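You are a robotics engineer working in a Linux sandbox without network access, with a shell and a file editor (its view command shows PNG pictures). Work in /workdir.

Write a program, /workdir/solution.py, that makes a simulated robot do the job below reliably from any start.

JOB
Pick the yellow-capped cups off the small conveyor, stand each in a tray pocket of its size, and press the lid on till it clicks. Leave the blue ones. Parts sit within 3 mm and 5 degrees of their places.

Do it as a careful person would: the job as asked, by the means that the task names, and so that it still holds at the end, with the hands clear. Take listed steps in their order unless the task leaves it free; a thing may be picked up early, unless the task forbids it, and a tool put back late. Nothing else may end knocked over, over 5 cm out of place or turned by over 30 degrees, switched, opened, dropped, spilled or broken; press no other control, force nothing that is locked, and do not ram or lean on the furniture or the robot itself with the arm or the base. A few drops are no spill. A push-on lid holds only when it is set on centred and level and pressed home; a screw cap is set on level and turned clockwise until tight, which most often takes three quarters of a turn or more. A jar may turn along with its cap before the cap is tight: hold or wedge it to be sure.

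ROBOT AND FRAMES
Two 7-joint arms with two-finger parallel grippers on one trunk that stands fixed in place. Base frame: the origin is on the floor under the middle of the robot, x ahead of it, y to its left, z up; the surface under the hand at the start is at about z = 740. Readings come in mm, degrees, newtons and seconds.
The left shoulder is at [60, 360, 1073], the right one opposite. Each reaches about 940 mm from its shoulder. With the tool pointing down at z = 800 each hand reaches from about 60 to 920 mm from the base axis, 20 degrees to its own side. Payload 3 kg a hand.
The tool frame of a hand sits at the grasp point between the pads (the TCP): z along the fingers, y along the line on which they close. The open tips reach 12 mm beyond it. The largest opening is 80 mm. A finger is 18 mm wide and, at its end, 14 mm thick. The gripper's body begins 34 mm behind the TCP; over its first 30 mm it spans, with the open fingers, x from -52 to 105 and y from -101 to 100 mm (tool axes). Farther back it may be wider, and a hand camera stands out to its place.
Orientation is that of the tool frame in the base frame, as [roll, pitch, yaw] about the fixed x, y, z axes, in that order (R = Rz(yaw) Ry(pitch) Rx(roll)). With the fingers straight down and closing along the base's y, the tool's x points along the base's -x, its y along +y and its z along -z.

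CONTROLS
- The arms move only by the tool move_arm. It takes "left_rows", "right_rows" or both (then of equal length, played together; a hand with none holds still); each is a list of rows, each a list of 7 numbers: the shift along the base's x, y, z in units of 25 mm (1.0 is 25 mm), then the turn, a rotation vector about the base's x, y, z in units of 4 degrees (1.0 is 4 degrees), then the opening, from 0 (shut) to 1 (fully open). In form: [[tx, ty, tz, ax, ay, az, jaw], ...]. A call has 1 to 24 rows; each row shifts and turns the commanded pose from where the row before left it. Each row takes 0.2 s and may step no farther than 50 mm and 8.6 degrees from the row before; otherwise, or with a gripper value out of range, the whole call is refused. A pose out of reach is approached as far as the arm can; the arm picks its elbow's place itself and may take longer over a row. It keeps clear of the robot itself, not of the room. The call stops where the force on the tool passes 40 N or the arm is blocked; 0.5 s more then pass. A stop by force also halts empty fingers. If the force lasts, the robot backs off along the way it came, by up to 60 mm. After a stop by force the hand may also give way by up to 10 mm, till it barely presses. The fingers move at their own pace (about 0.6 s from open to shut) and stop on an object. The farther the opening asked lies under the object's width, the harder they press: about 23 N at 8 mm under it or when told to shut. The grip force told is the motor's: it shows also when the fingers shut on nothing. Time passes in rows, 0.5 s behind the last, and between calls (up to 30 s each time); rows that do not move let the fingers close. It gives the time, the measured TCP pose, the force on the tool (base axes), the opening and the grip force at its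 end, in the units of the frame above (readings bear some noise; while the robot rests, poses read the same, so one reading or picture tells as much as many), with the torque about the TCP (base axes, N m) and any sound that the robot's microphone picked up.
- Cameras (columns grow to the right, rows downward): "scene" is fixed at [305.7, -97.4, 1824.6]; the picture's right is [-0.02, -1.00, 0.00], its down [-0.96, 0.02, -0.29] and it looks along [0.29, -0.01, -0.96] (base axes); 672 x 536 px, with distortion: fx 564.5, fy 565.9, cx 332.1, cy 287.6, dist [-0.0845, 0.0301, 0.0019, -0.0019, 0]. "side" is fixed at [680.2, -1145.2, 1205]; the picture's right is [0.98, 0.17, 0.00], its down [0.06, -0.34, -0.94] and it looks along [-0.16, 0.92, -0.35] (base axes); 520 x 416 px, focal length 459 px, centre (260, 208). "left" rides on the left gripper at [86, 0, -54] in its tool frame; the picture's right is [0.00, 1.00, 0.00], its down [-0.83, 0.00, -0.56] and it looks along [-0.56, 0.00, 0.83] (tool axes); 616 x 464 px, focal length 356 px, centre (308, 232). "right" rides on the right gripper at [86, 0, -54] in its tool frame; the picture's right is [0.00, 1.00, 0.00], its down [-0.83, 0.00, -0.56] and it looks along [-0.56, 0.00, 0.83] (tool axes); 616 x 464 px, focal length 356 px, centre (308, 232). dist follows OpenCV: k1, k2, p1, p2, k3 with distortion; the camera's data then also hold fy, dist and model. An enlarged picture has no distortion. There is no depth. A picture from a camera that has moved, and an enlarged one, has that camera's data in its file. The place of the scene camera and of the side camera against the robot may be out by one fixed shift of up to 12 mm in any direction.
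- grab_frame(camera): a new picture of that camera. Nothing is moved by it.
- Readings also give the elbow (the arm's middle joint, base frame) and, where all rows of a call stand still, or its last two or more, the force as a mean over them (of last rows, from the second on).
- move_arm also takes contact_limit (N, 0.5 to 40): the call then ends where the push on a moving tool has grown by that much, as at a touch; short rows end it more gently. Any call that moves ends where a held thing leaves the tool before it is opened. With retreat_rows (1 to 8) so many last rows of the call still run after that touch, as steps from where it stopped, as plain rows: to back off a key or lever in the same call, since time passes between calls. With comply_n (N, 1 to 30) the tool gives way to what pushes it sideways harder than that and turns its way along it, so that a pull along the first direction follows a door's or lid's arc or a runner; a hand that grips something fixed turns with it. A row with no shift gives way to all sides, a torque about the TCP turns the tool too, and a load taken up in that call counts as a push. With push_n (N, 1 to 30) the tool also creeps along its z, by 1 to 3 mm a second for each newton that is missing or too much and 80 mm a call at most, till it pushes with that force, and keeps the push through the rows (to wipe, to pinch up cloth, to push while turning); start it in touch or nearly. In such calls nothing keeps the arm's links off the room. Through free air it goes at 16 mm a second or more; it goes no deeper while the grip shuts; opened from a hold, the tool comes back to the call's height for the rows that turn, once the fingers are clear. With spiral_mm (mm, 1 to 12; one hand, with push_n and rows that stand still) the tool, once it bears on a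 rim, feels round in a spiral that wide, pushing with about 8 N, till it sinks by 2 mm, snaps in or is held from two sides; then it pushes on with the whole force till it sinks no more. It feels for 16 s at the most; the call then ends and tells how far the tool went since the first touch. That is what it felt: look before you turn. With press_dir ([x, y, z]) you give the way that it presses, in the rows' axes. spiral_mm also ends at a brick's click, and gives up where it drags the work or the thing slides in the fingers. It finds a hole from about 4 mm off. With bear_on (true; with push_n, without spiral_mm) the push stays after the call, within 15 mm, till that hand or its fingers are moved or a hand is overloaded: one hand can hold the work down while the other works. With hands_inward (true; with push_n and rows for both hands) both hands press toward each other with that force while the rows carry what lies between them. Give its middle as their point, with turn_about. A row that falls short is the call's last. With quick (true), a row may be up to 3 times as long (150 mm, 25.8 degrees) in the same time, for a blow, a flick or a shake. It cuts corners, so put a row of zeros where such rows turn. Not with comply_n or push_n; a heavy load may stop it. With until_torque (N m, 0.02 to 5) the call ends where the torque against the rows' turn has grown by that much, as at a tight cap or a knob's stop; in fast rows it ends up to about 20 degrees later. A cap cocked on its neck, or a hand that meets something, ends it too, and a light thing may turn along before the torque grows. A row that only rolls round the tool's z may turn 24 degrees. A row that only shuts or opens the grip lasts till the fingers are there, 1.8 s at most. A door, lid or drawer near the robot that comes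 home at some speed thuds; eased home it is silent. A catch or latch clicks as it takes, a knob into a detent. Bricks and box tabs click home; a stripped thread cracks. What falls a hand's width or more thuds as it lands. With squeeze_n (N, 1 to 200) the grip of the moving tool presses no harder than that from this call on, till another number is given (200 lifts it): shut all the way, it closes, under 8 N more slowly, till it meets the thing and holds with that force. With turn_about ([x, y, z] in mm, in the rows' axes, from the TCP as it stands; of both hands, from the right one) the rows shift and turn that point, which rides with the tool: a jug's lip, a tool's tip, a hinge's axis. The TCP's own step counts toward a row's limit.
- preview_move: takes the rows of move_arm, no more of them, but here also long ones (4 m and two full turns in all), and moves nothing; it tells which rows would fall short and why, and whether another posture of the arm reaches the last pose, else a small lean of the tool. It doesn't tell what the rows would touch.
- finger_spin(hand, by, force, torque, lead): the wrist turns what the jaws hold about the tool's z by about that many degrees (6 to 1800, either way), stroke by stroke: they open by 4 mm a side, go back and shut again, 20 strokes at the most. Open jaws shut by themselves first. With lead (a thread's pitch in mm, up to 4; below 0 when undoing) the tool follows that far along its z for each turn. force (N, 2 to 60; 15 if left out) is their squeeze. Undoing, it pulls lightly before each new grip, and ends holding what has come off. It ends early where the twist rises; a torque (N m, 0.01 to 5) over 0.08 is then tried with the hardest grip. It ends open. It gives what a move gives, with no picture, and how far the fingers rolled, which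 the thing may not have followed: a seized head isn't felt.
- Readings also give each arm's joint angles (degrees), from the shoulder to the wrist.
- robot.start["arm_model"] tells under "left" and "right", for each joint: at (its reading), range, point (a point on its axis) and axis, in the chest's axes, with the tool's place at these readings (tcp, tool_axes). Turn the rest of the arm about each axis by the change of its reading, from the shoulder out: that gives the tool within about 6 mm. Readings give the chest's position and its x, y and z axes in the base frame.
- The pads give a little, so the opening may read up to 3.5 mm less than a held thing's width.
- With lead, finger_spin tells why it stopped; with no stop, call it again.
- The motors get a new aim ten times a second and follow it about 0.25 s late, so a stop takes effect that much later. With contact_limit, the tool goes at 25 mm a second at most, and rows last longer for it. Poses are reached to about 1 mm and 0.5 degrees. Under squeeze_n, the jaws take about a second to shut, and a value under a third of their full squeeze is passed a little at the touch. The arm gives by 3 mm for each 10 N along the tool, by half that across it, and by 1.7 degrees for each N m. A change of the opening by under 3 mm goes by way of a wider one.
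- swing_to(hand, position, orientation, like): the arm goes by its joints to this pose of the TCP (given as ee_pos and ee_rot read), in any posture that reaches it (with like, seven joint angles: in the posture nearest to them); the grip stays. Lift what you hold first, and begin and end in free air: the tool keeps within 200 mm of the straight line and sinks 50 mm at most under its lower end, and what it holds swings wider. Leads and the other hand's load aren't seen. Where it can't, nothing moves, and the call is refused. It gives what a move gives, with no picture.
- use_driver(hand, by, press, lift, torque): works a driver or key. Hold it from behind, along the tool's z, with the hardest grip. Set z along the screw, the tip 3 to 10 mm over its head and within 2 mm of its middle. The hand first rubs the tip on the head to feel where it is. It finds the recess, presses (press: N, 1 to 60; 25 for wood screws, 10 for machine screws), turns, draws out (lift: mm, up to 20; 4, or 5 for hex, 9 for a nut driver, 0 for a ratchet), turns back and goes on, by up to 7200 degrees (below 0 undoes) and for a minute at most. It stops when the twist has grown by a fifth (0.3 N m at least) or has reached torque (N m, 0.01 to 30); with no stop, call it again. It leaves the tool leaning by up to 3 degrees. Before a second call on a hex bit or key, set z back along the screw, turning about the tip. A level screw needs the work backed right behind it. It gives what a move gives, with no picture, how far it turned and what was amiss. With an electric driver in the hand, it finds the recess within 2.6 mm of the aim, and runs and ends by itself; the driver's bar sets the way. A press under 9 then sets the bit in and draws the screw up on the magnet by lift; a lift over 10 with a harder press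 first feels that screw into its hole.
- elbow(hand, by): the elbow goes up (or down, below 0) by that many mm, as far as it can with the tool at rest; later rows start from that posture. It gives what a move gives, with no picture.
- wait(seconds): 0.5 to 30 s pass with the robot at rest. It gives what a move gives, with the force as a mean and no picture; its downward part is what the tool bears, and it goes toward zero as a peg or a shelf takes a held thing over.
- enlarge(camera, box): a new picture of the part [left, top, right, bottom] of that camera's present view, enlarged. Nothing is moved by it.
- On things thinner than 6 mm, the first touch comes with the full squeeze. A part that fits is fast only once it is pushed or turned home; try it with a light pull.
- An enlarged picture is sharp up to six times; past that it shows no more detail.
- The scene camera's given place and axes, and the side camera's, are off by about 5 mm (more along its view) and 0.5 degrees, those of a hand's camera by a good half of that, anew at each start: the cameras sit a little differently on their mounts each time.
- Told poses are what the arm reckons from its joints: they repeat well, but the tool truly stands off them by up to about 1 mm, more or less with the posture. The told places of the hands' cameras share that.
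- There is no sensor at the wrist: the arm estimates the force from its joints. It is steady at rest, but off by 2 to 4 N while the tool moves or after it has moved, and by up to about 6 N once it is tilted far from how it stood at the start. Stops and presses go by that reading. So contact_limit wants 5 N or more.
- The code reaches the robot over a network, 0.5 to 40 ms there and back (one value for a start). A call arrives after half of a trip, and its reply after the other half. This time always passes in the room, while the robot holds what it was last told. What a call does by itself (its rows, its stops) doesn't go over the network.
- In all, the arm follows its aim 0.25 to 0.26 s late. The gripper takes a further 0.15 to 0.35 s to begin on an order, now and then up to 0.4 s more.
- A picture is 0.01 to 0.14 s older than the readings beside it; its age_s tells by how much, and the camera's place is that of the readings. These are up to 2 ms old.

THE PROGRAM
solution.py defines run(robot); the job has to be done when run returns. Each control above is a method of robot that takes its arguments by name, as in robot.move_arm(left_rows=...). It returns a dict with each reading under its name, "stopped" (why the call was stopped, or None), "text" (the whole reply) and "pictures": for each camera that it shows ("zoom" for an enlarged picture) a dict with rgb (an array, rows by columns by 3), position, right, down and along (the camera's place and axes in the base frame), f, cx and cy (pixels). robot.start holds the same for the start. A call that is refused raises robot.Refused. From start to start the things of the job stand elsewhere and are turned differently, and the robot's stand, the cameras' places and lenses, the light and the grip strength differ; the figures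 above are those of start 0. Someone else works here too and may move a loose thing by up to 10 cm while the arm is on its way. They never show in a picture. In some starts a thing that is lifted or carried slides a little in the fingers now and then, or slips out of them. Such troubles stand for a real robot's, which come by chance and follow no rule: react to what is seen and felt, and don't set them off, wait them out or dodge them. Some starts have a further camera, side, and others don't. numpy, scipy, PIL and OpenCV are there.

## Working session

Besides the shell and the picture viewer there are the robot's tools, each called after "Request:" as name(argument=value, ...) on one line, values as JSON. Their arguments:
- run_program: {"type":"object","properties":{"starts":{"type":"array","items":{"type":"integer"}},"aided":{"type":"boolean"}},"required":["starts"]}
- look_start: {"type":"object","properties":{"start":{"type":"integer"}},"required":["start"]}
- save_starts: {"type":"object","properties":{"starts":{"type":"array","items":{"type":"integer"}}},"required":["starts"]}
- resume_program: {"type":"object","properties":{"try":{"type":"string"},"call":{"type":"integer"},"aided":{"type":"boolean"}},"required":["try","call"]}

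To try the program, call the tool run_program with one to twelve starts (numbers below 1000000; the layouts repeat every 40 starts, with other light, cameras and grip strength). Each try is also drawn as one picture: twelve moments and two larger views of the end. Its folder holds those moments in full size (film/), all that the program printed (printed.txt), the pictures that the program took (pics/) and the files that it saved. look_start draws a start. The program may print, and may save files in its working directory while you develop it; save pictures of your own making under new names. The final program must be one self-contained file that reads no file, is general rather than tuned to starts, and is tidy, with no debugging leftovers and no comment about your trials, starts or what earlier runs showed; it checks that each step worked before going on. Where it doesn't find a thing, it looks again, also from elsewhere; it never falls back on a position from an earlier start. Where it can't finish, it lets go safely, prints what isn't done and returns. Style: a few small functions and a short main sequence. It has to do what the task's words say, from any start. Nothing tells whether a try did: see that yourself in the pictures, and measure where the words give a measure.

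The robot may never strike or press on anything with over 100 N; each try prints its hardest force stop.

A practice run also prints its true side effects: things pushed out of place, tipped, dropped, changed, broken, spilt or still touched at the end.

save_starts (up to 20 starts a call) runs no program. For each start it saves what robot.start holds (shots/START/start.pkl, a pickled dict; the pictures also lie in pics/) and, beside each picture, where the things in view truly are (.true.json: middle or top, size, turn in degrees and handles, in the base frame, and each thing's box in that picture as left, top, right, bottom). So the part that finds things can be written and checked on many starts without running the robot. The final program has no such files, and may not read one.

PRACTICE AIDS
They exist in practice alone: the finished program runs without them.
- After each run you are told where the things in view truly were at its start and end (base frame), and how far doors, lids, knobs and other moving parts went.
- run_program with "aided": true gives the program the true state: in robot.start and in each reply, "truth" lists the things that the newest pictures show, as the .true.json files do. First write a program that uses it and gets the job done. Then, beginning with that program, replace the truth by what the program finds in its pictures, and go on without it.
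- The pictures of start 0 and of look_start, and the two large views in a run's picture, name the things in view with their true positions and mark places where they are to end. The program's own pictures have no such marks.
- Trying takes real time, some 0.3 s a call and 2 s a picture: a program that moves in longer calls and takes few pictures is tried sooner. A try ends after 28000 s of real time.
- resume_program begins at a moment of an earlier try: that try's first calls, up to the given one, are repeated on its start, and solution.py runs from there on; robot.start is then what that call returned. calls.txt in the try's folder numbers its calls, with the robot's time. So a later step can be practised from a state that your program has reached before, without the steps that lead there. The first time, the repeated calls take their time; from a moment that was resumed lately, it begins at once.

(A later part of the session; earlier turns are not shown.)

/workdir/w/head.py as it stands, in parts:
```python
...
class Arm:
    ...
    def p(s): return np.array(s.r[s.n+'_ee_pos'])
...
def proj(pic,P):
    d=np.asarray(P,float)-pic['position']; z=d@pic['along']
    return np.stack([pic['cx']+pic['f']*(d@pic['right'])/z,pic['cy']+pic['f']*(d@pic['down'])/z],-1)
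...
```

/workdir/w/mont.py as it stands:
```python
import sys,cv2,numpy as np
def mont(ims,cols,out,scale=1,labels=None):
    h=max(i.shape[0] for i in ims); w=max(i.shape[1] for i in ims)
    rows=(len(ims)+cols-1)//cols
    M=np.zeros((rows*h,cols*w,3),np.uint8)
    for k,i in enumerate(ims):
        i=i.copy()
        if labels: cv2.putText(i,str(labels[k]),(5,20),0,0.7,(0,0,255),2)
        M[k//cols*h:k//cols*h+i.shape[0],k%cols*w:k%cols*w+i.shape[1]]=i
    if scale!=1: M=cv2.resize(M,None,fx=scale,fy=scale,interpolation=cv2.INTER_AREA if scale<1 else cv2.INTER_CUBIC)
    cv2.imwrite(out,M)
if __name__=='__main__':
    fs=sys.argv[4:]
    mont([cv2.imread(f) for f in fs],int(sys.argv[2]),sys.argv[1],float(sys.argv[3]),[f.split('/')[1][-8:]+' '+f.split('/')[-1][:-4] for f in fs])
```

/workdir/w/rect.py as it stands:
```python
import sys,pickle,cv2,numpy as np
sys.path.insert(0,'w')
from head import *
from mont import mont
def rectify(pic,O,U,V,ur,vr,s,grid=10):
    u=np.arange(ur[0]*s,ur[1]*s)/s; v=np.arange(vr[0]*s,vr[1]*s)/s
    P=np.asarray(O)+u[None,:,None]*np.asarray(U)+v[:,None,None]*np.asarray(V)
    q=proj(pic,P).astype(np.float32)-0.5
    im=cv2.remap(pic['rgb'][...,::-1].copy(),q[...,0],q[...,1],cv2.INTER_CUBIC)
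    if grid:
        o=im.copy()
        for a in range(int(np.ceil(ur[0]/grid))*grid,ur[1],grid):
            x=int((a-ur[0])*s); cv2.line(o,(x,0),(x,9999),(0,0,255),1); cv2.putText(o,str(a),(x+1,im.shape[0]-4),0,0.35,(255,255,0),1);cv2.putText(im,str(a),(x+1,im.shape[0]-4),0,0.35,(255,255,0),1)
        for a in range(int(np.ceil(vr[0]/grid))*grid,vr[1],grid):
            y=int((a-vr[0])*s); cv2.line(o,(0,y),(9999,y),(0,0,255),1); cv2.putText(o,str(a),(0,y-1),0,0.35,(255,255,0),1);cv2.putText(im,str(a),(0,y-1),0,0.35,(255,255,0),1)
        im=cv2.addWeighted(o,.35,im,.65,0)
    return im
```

View /workdir/w/m1.png

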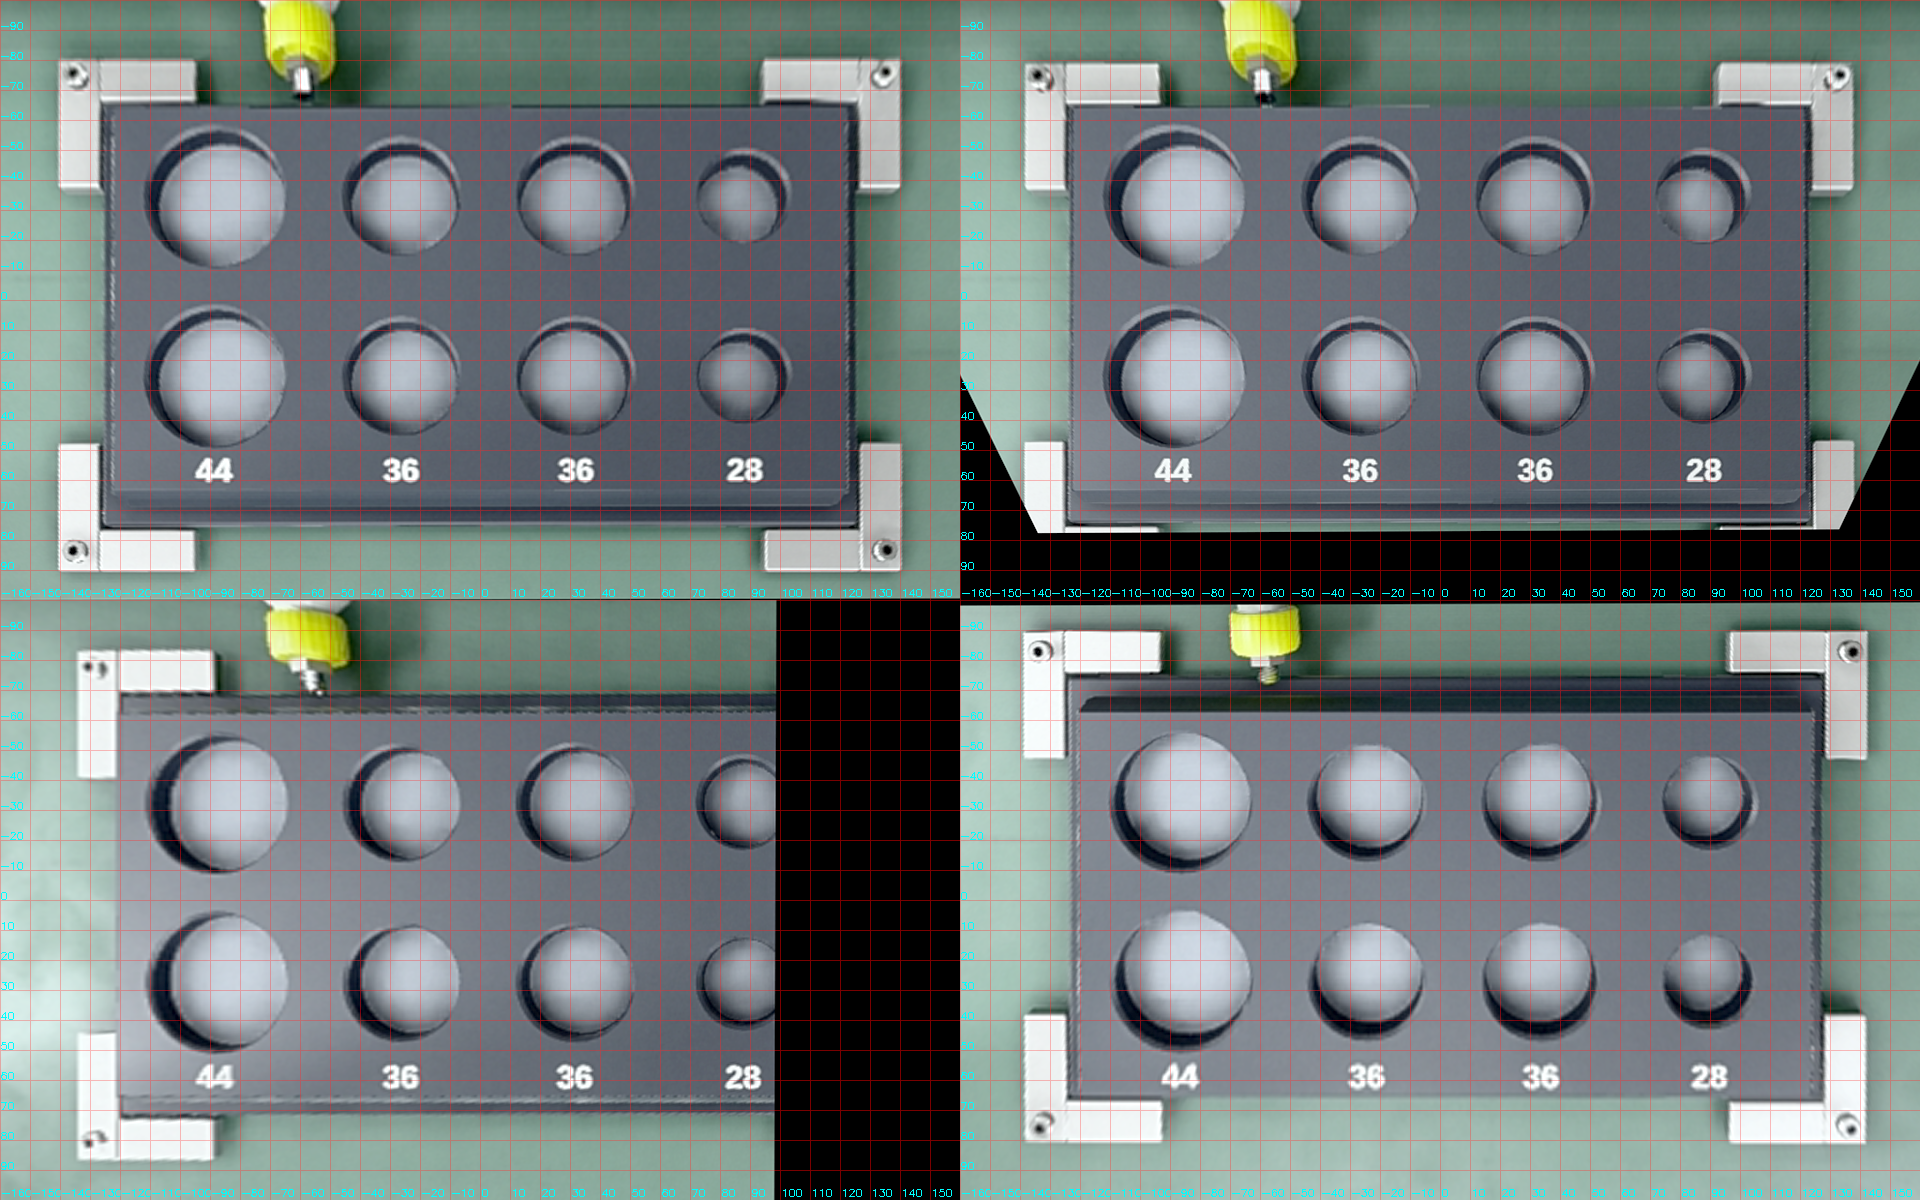

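View /workdir/w/m2.png

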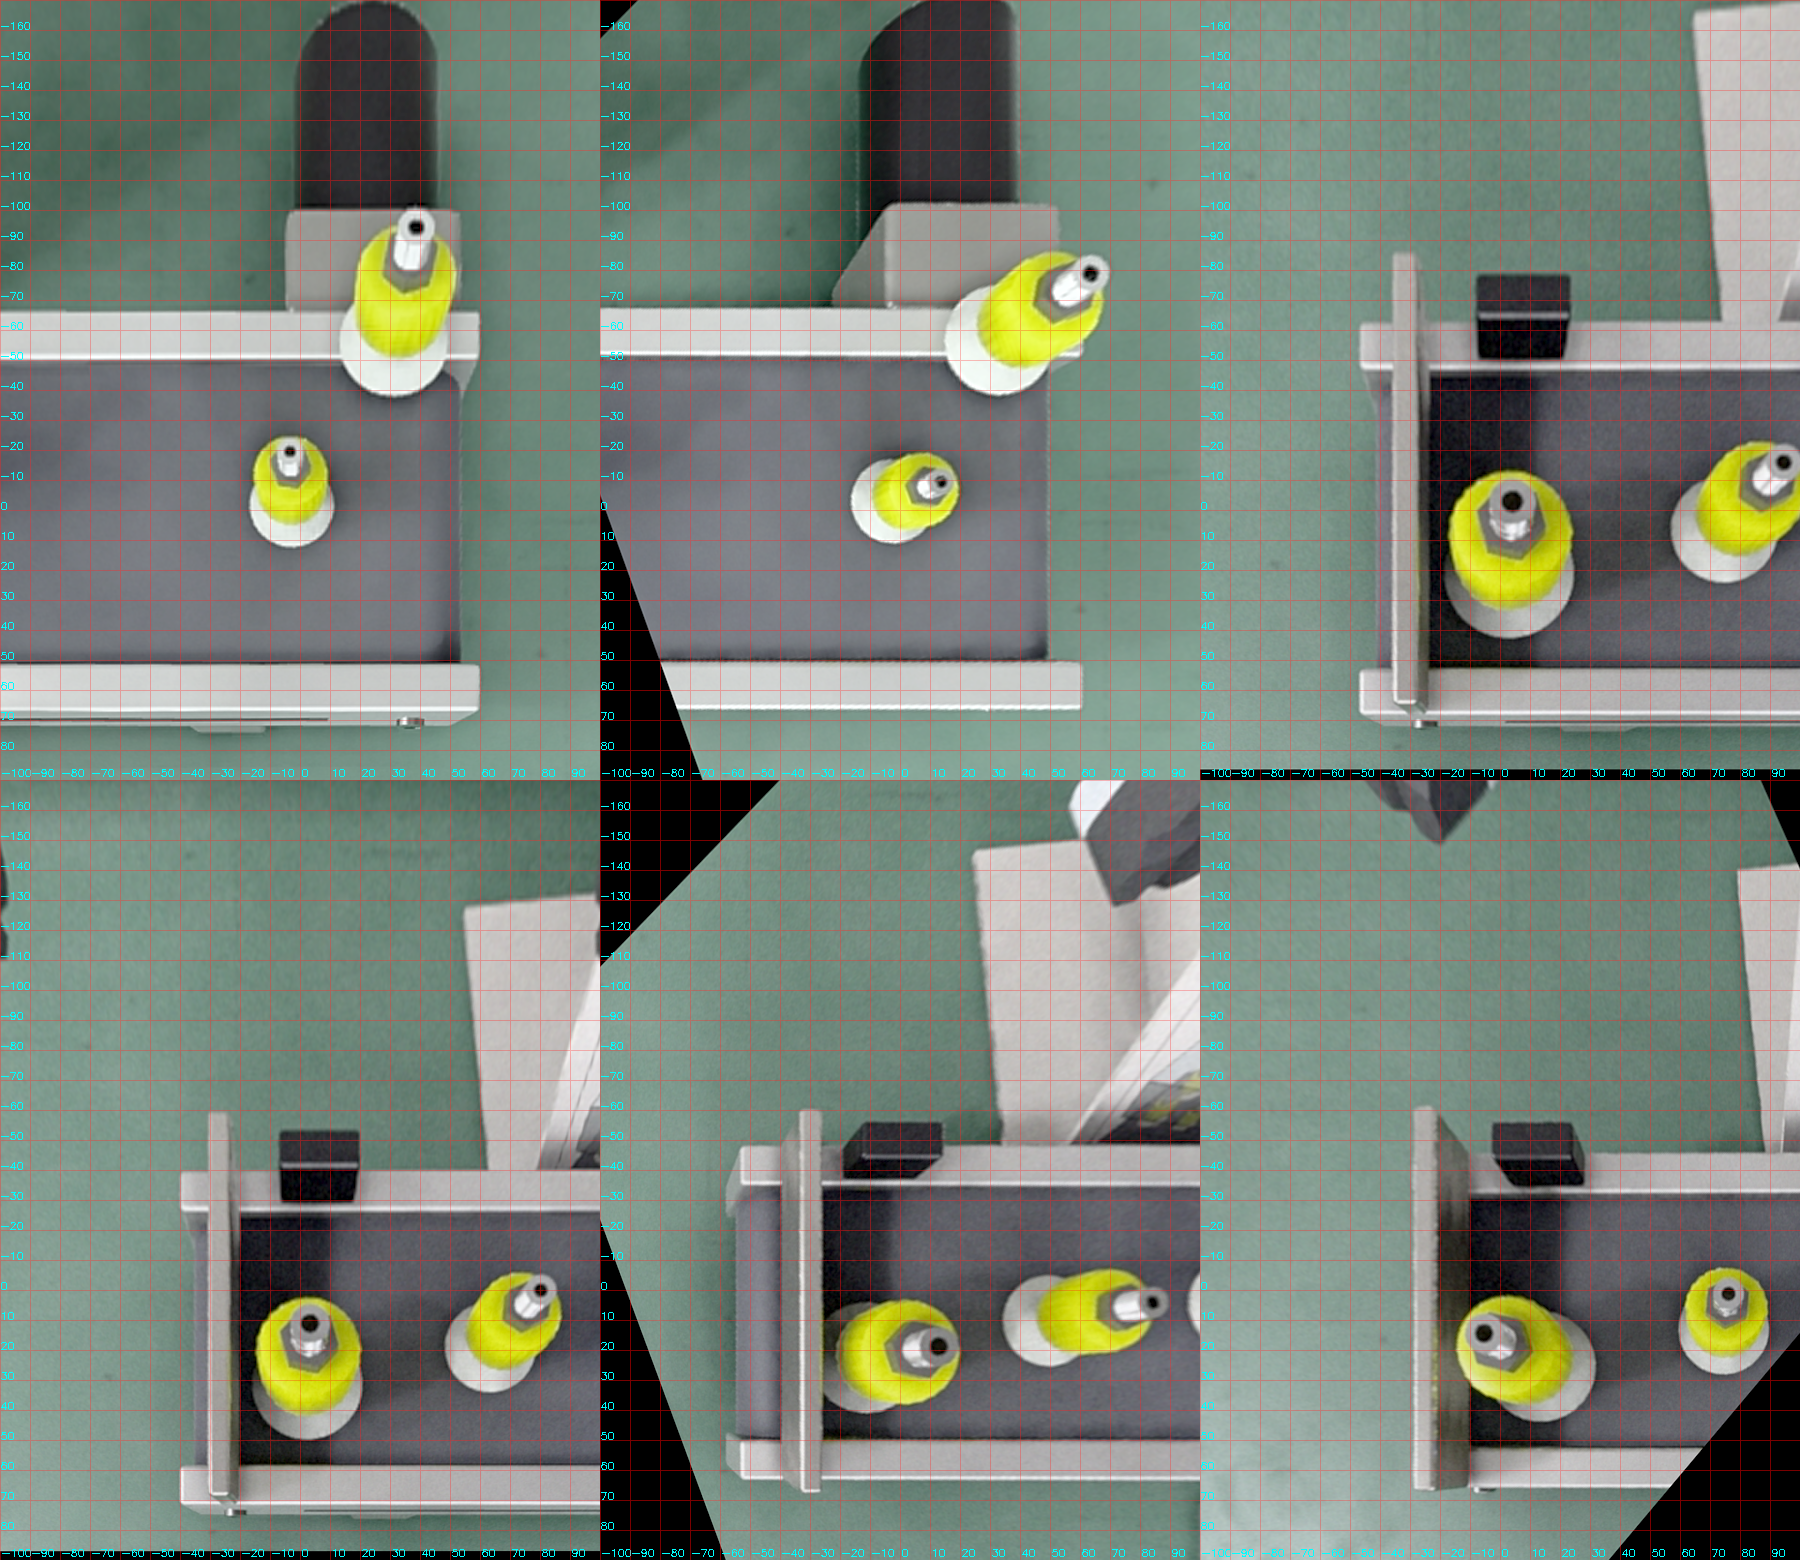

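```bash
cd /workdir; cat > w/cal0.py <<'E'
import sys; sys.path.insert(0,'w')
from rect import *
from scipy.optimize import least_squares
np.set_printoptions(precision=2,suppress=True,linewidth=160)
L=pickle.load(open('runs/006_start0/log.pkl','rb'))
T=np.array([615,-220,758.])
lab=np.array([[-58,88,0],[-58,26,0],[-58,-32,0],[-58,-88,0.]])
obs=[]
for i in range(7):
    pic=L[i]['pic']
    for k,l in enumerate(lab):
        g=np.mgrid[-10:10.01:.25,-12:12.01:.25]; P=T+l+np.stack([g[0],g[1],0*g[0]],-1)
        q=proj(pic,P).astype(np.float32)-.5
        if q.min()<0 or q[...,0].max()>615: continue
        im=cv2.remap(pic['rgb'].astype(np.float32).mean(2),q[...,0],q[...,1],cv2.INTER_LINEAR)
        bg=np.median(im); w=np.clip((im-bg)/(im.max()-bg)-.15,0,1)
        c=(P*w[...,None]).sum((0,1))/w.sum()
        obs.append((i,k,proj(pic,c)))
def corr(pic,m):
    A=np.column_stack([pic['right'],pic['down'],pic['along']]); B=A@Rot.from_rotvec(m[3:6],degrees=True).as_matrix()
    return dict(pic,position=pic['position']+A@m[:3],right=B[:,0],down=B[:,1],along=B[:,2])
def back(pic,uv,z):
    d=pic['right']*(uv[0]-pic['cx'])/pic['f']+pic['down']*(uv[1]-pic['cy'])/pic['f']+pic['along']
    return pic['position']+d*(z-pic['position'][2])/d[2]
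def res(x):
    r=[back(corr(L[i]['pic'],x),uv,758)[:2]-T[:2]-x[6+2*k:8+2*k] for i,k,uv in obs]
    return np.r_[np.ravel(r),x[:3]/10,x[3:6]]
s=least_squares(res,np.r_[np.zeros(6),lab[:,:2].ravel()])
print(s.x[:6],s.x[6:].reshape(4,2))
r=s.fun[:-6].reshape(-1,2)
for i in range(7): print(i,L[i]['tag'],r[[o[0]==i for o in obs]].ravel())
M=s.x[:6]
if __name__=='__main__':
    ims=[]
    for i in (2,4):
      for z in (758,750):
        im=rectify(corr(L[i]['pic'],M),[615,-220,z],[0,-1,0],[-1,0,0],(-135,135),(-75,80),3.6,10)
        ims.append((255*(im/255.)**0.7).astype(np.uint8))
    mont(ims,2,'w/m1.png')
    # radial profiles
    for (x,y,D) in [(34,88,44),(-26,88,44),(34,26,36),(-26,26,36),(34,-32,36),(-26,-32,36),(34,-88,28),(-26,-88,28)]:
        pts=[];near=[]
        for i in range(7):
            pic=corr(L[i]['pic'],M); G=cv2.GaussianBlur(pic['rgb'].astype(np.float32).mean(2),(0,0),.6)
            c=T+[x,y,0]; d=c-pic['position']; az=np.arctan2(d[1],d[0])
            if np.hypot(*d[:2])/-d[2]<.3: continue
            for t in az+np.radians(np.arange(130,231,10)):
                r=np.arange(D/2-2,D/2+4,.1); P=c+r[:,None]*[np.cos(t),np.sin(t),0]
                q=proj(pic,P).astype(np.float32)-.5
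                v=cv2.remap(G,q[None,:,0],q[None,:,1],cv2.INTER_CUBIC)[0]; k=np.argmin(v[4:]-v[:-4])+2
                near.append((pic,q[k]+.5))
        f=lambda p:[np.hypot(*(back(pic,q,p[3])-T)[:2]-p[:2])-p[2] for pic,q in near]
        s=least_squares(f,[x,y,D/2,758],loss='soft_l1',f_scale=.2); print(D,s.x,np.std(s.fun),len(near))
E
python3 w/cal0.py
```

```text
[-1.3  -2.9  -0.29 -0.4   0.05  0.19] [[-57.89  87.58]
 [-57.99  25.37]
 [-58.11 -32.6 ]
 [-58.22 -88.62]]
0 tray0 [ 0.29 -0.19  0.31 -0.1   0.32 -0.11  0.36 -0.07]
1 tray-60 [-0.1   0.46  0.03  0.43  0.13  0.38]
2 tray0 [-0.07 -0.12 -0.1   0.07 -0.06  0.11 -0.07  0.25]
3 tray90 [ 0.1   0.05  0.05  0.   -0.08 -0.09]
4 tray180 [-0.36  0.74 -0.2   0.03 -0.25  0.05 -0.56 -0.08]
5 tray90 [-0.07 -0.42 -0.07 -0.47 -0.13 -0.43 -0.05 -0.49]
6 tray0 [ 0.12 -0.07  0.12  0.01  0.17  0.04  0.19  0.01]
44 [ 34.17  86.22  21.57 755.24] 0.6018376935724746 77
44 [-25.94  87.3   22.46 755.68] 0.4643258084743541 66
36 [ 34.06  24.5   18.57 756.97] 0.8760024885994643 77
36 [-25.77  24.41  17.86 756.02] 0.8125686653611258 77
36 [ 33.84 -33.07  19.32 758.6 ] 0.8871403706223029 77
36 [-25.71 -33.27  17.83 755.55] 0.93225995166054 77
28 [ 33.66 -89.57  16.16 759.66] 1.1821488995307772 55
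28 [-24.82 -87.6   13.79 758.16] 0.9370831729846586 55
```

```bash
cd /workdir; cat > w/t.py <<'E'
import sys; sys.path.insert(0,'w')
from cal0 import *
ims=[]
for i in (2,4):
    s=7
    im=rectify(corr(L[i]['pic'],M),[615,-220.6,758],[0,-1,0],[-1,0,0],(-135,135),(-70,75),s,0)
    im=np.clip((im.astype(float)-20)*2,0,255).astype(np.uint8)
    for x in (34,-26):
        for y,D in ((88,44),(26,36),(-32,36),(-88,28)):
            for t in np.radians(np.arange(0,360,10)):
                r=D/2+1.75
                cv2.circle(im,(int(round((135-y+r*np.cos(t))*s)),int(round((70-x+r*np.sin(t))*s))),1,(0,0,255),-1)
    for y in(-122,122): cv2.line(im,((135+y)*s,0),((135+y)*s,200),(0,255,0),1)
    for x in(-64,64): cv2.line(im,(0,(70+x)*s),(300,(70+x)*s),(0,255,0),1)
    ims.append(im)
mont(ims,1,'w/m1.png',0.8)
E
python3 w/t.py >/dev/null
```

```text
(no output)
```

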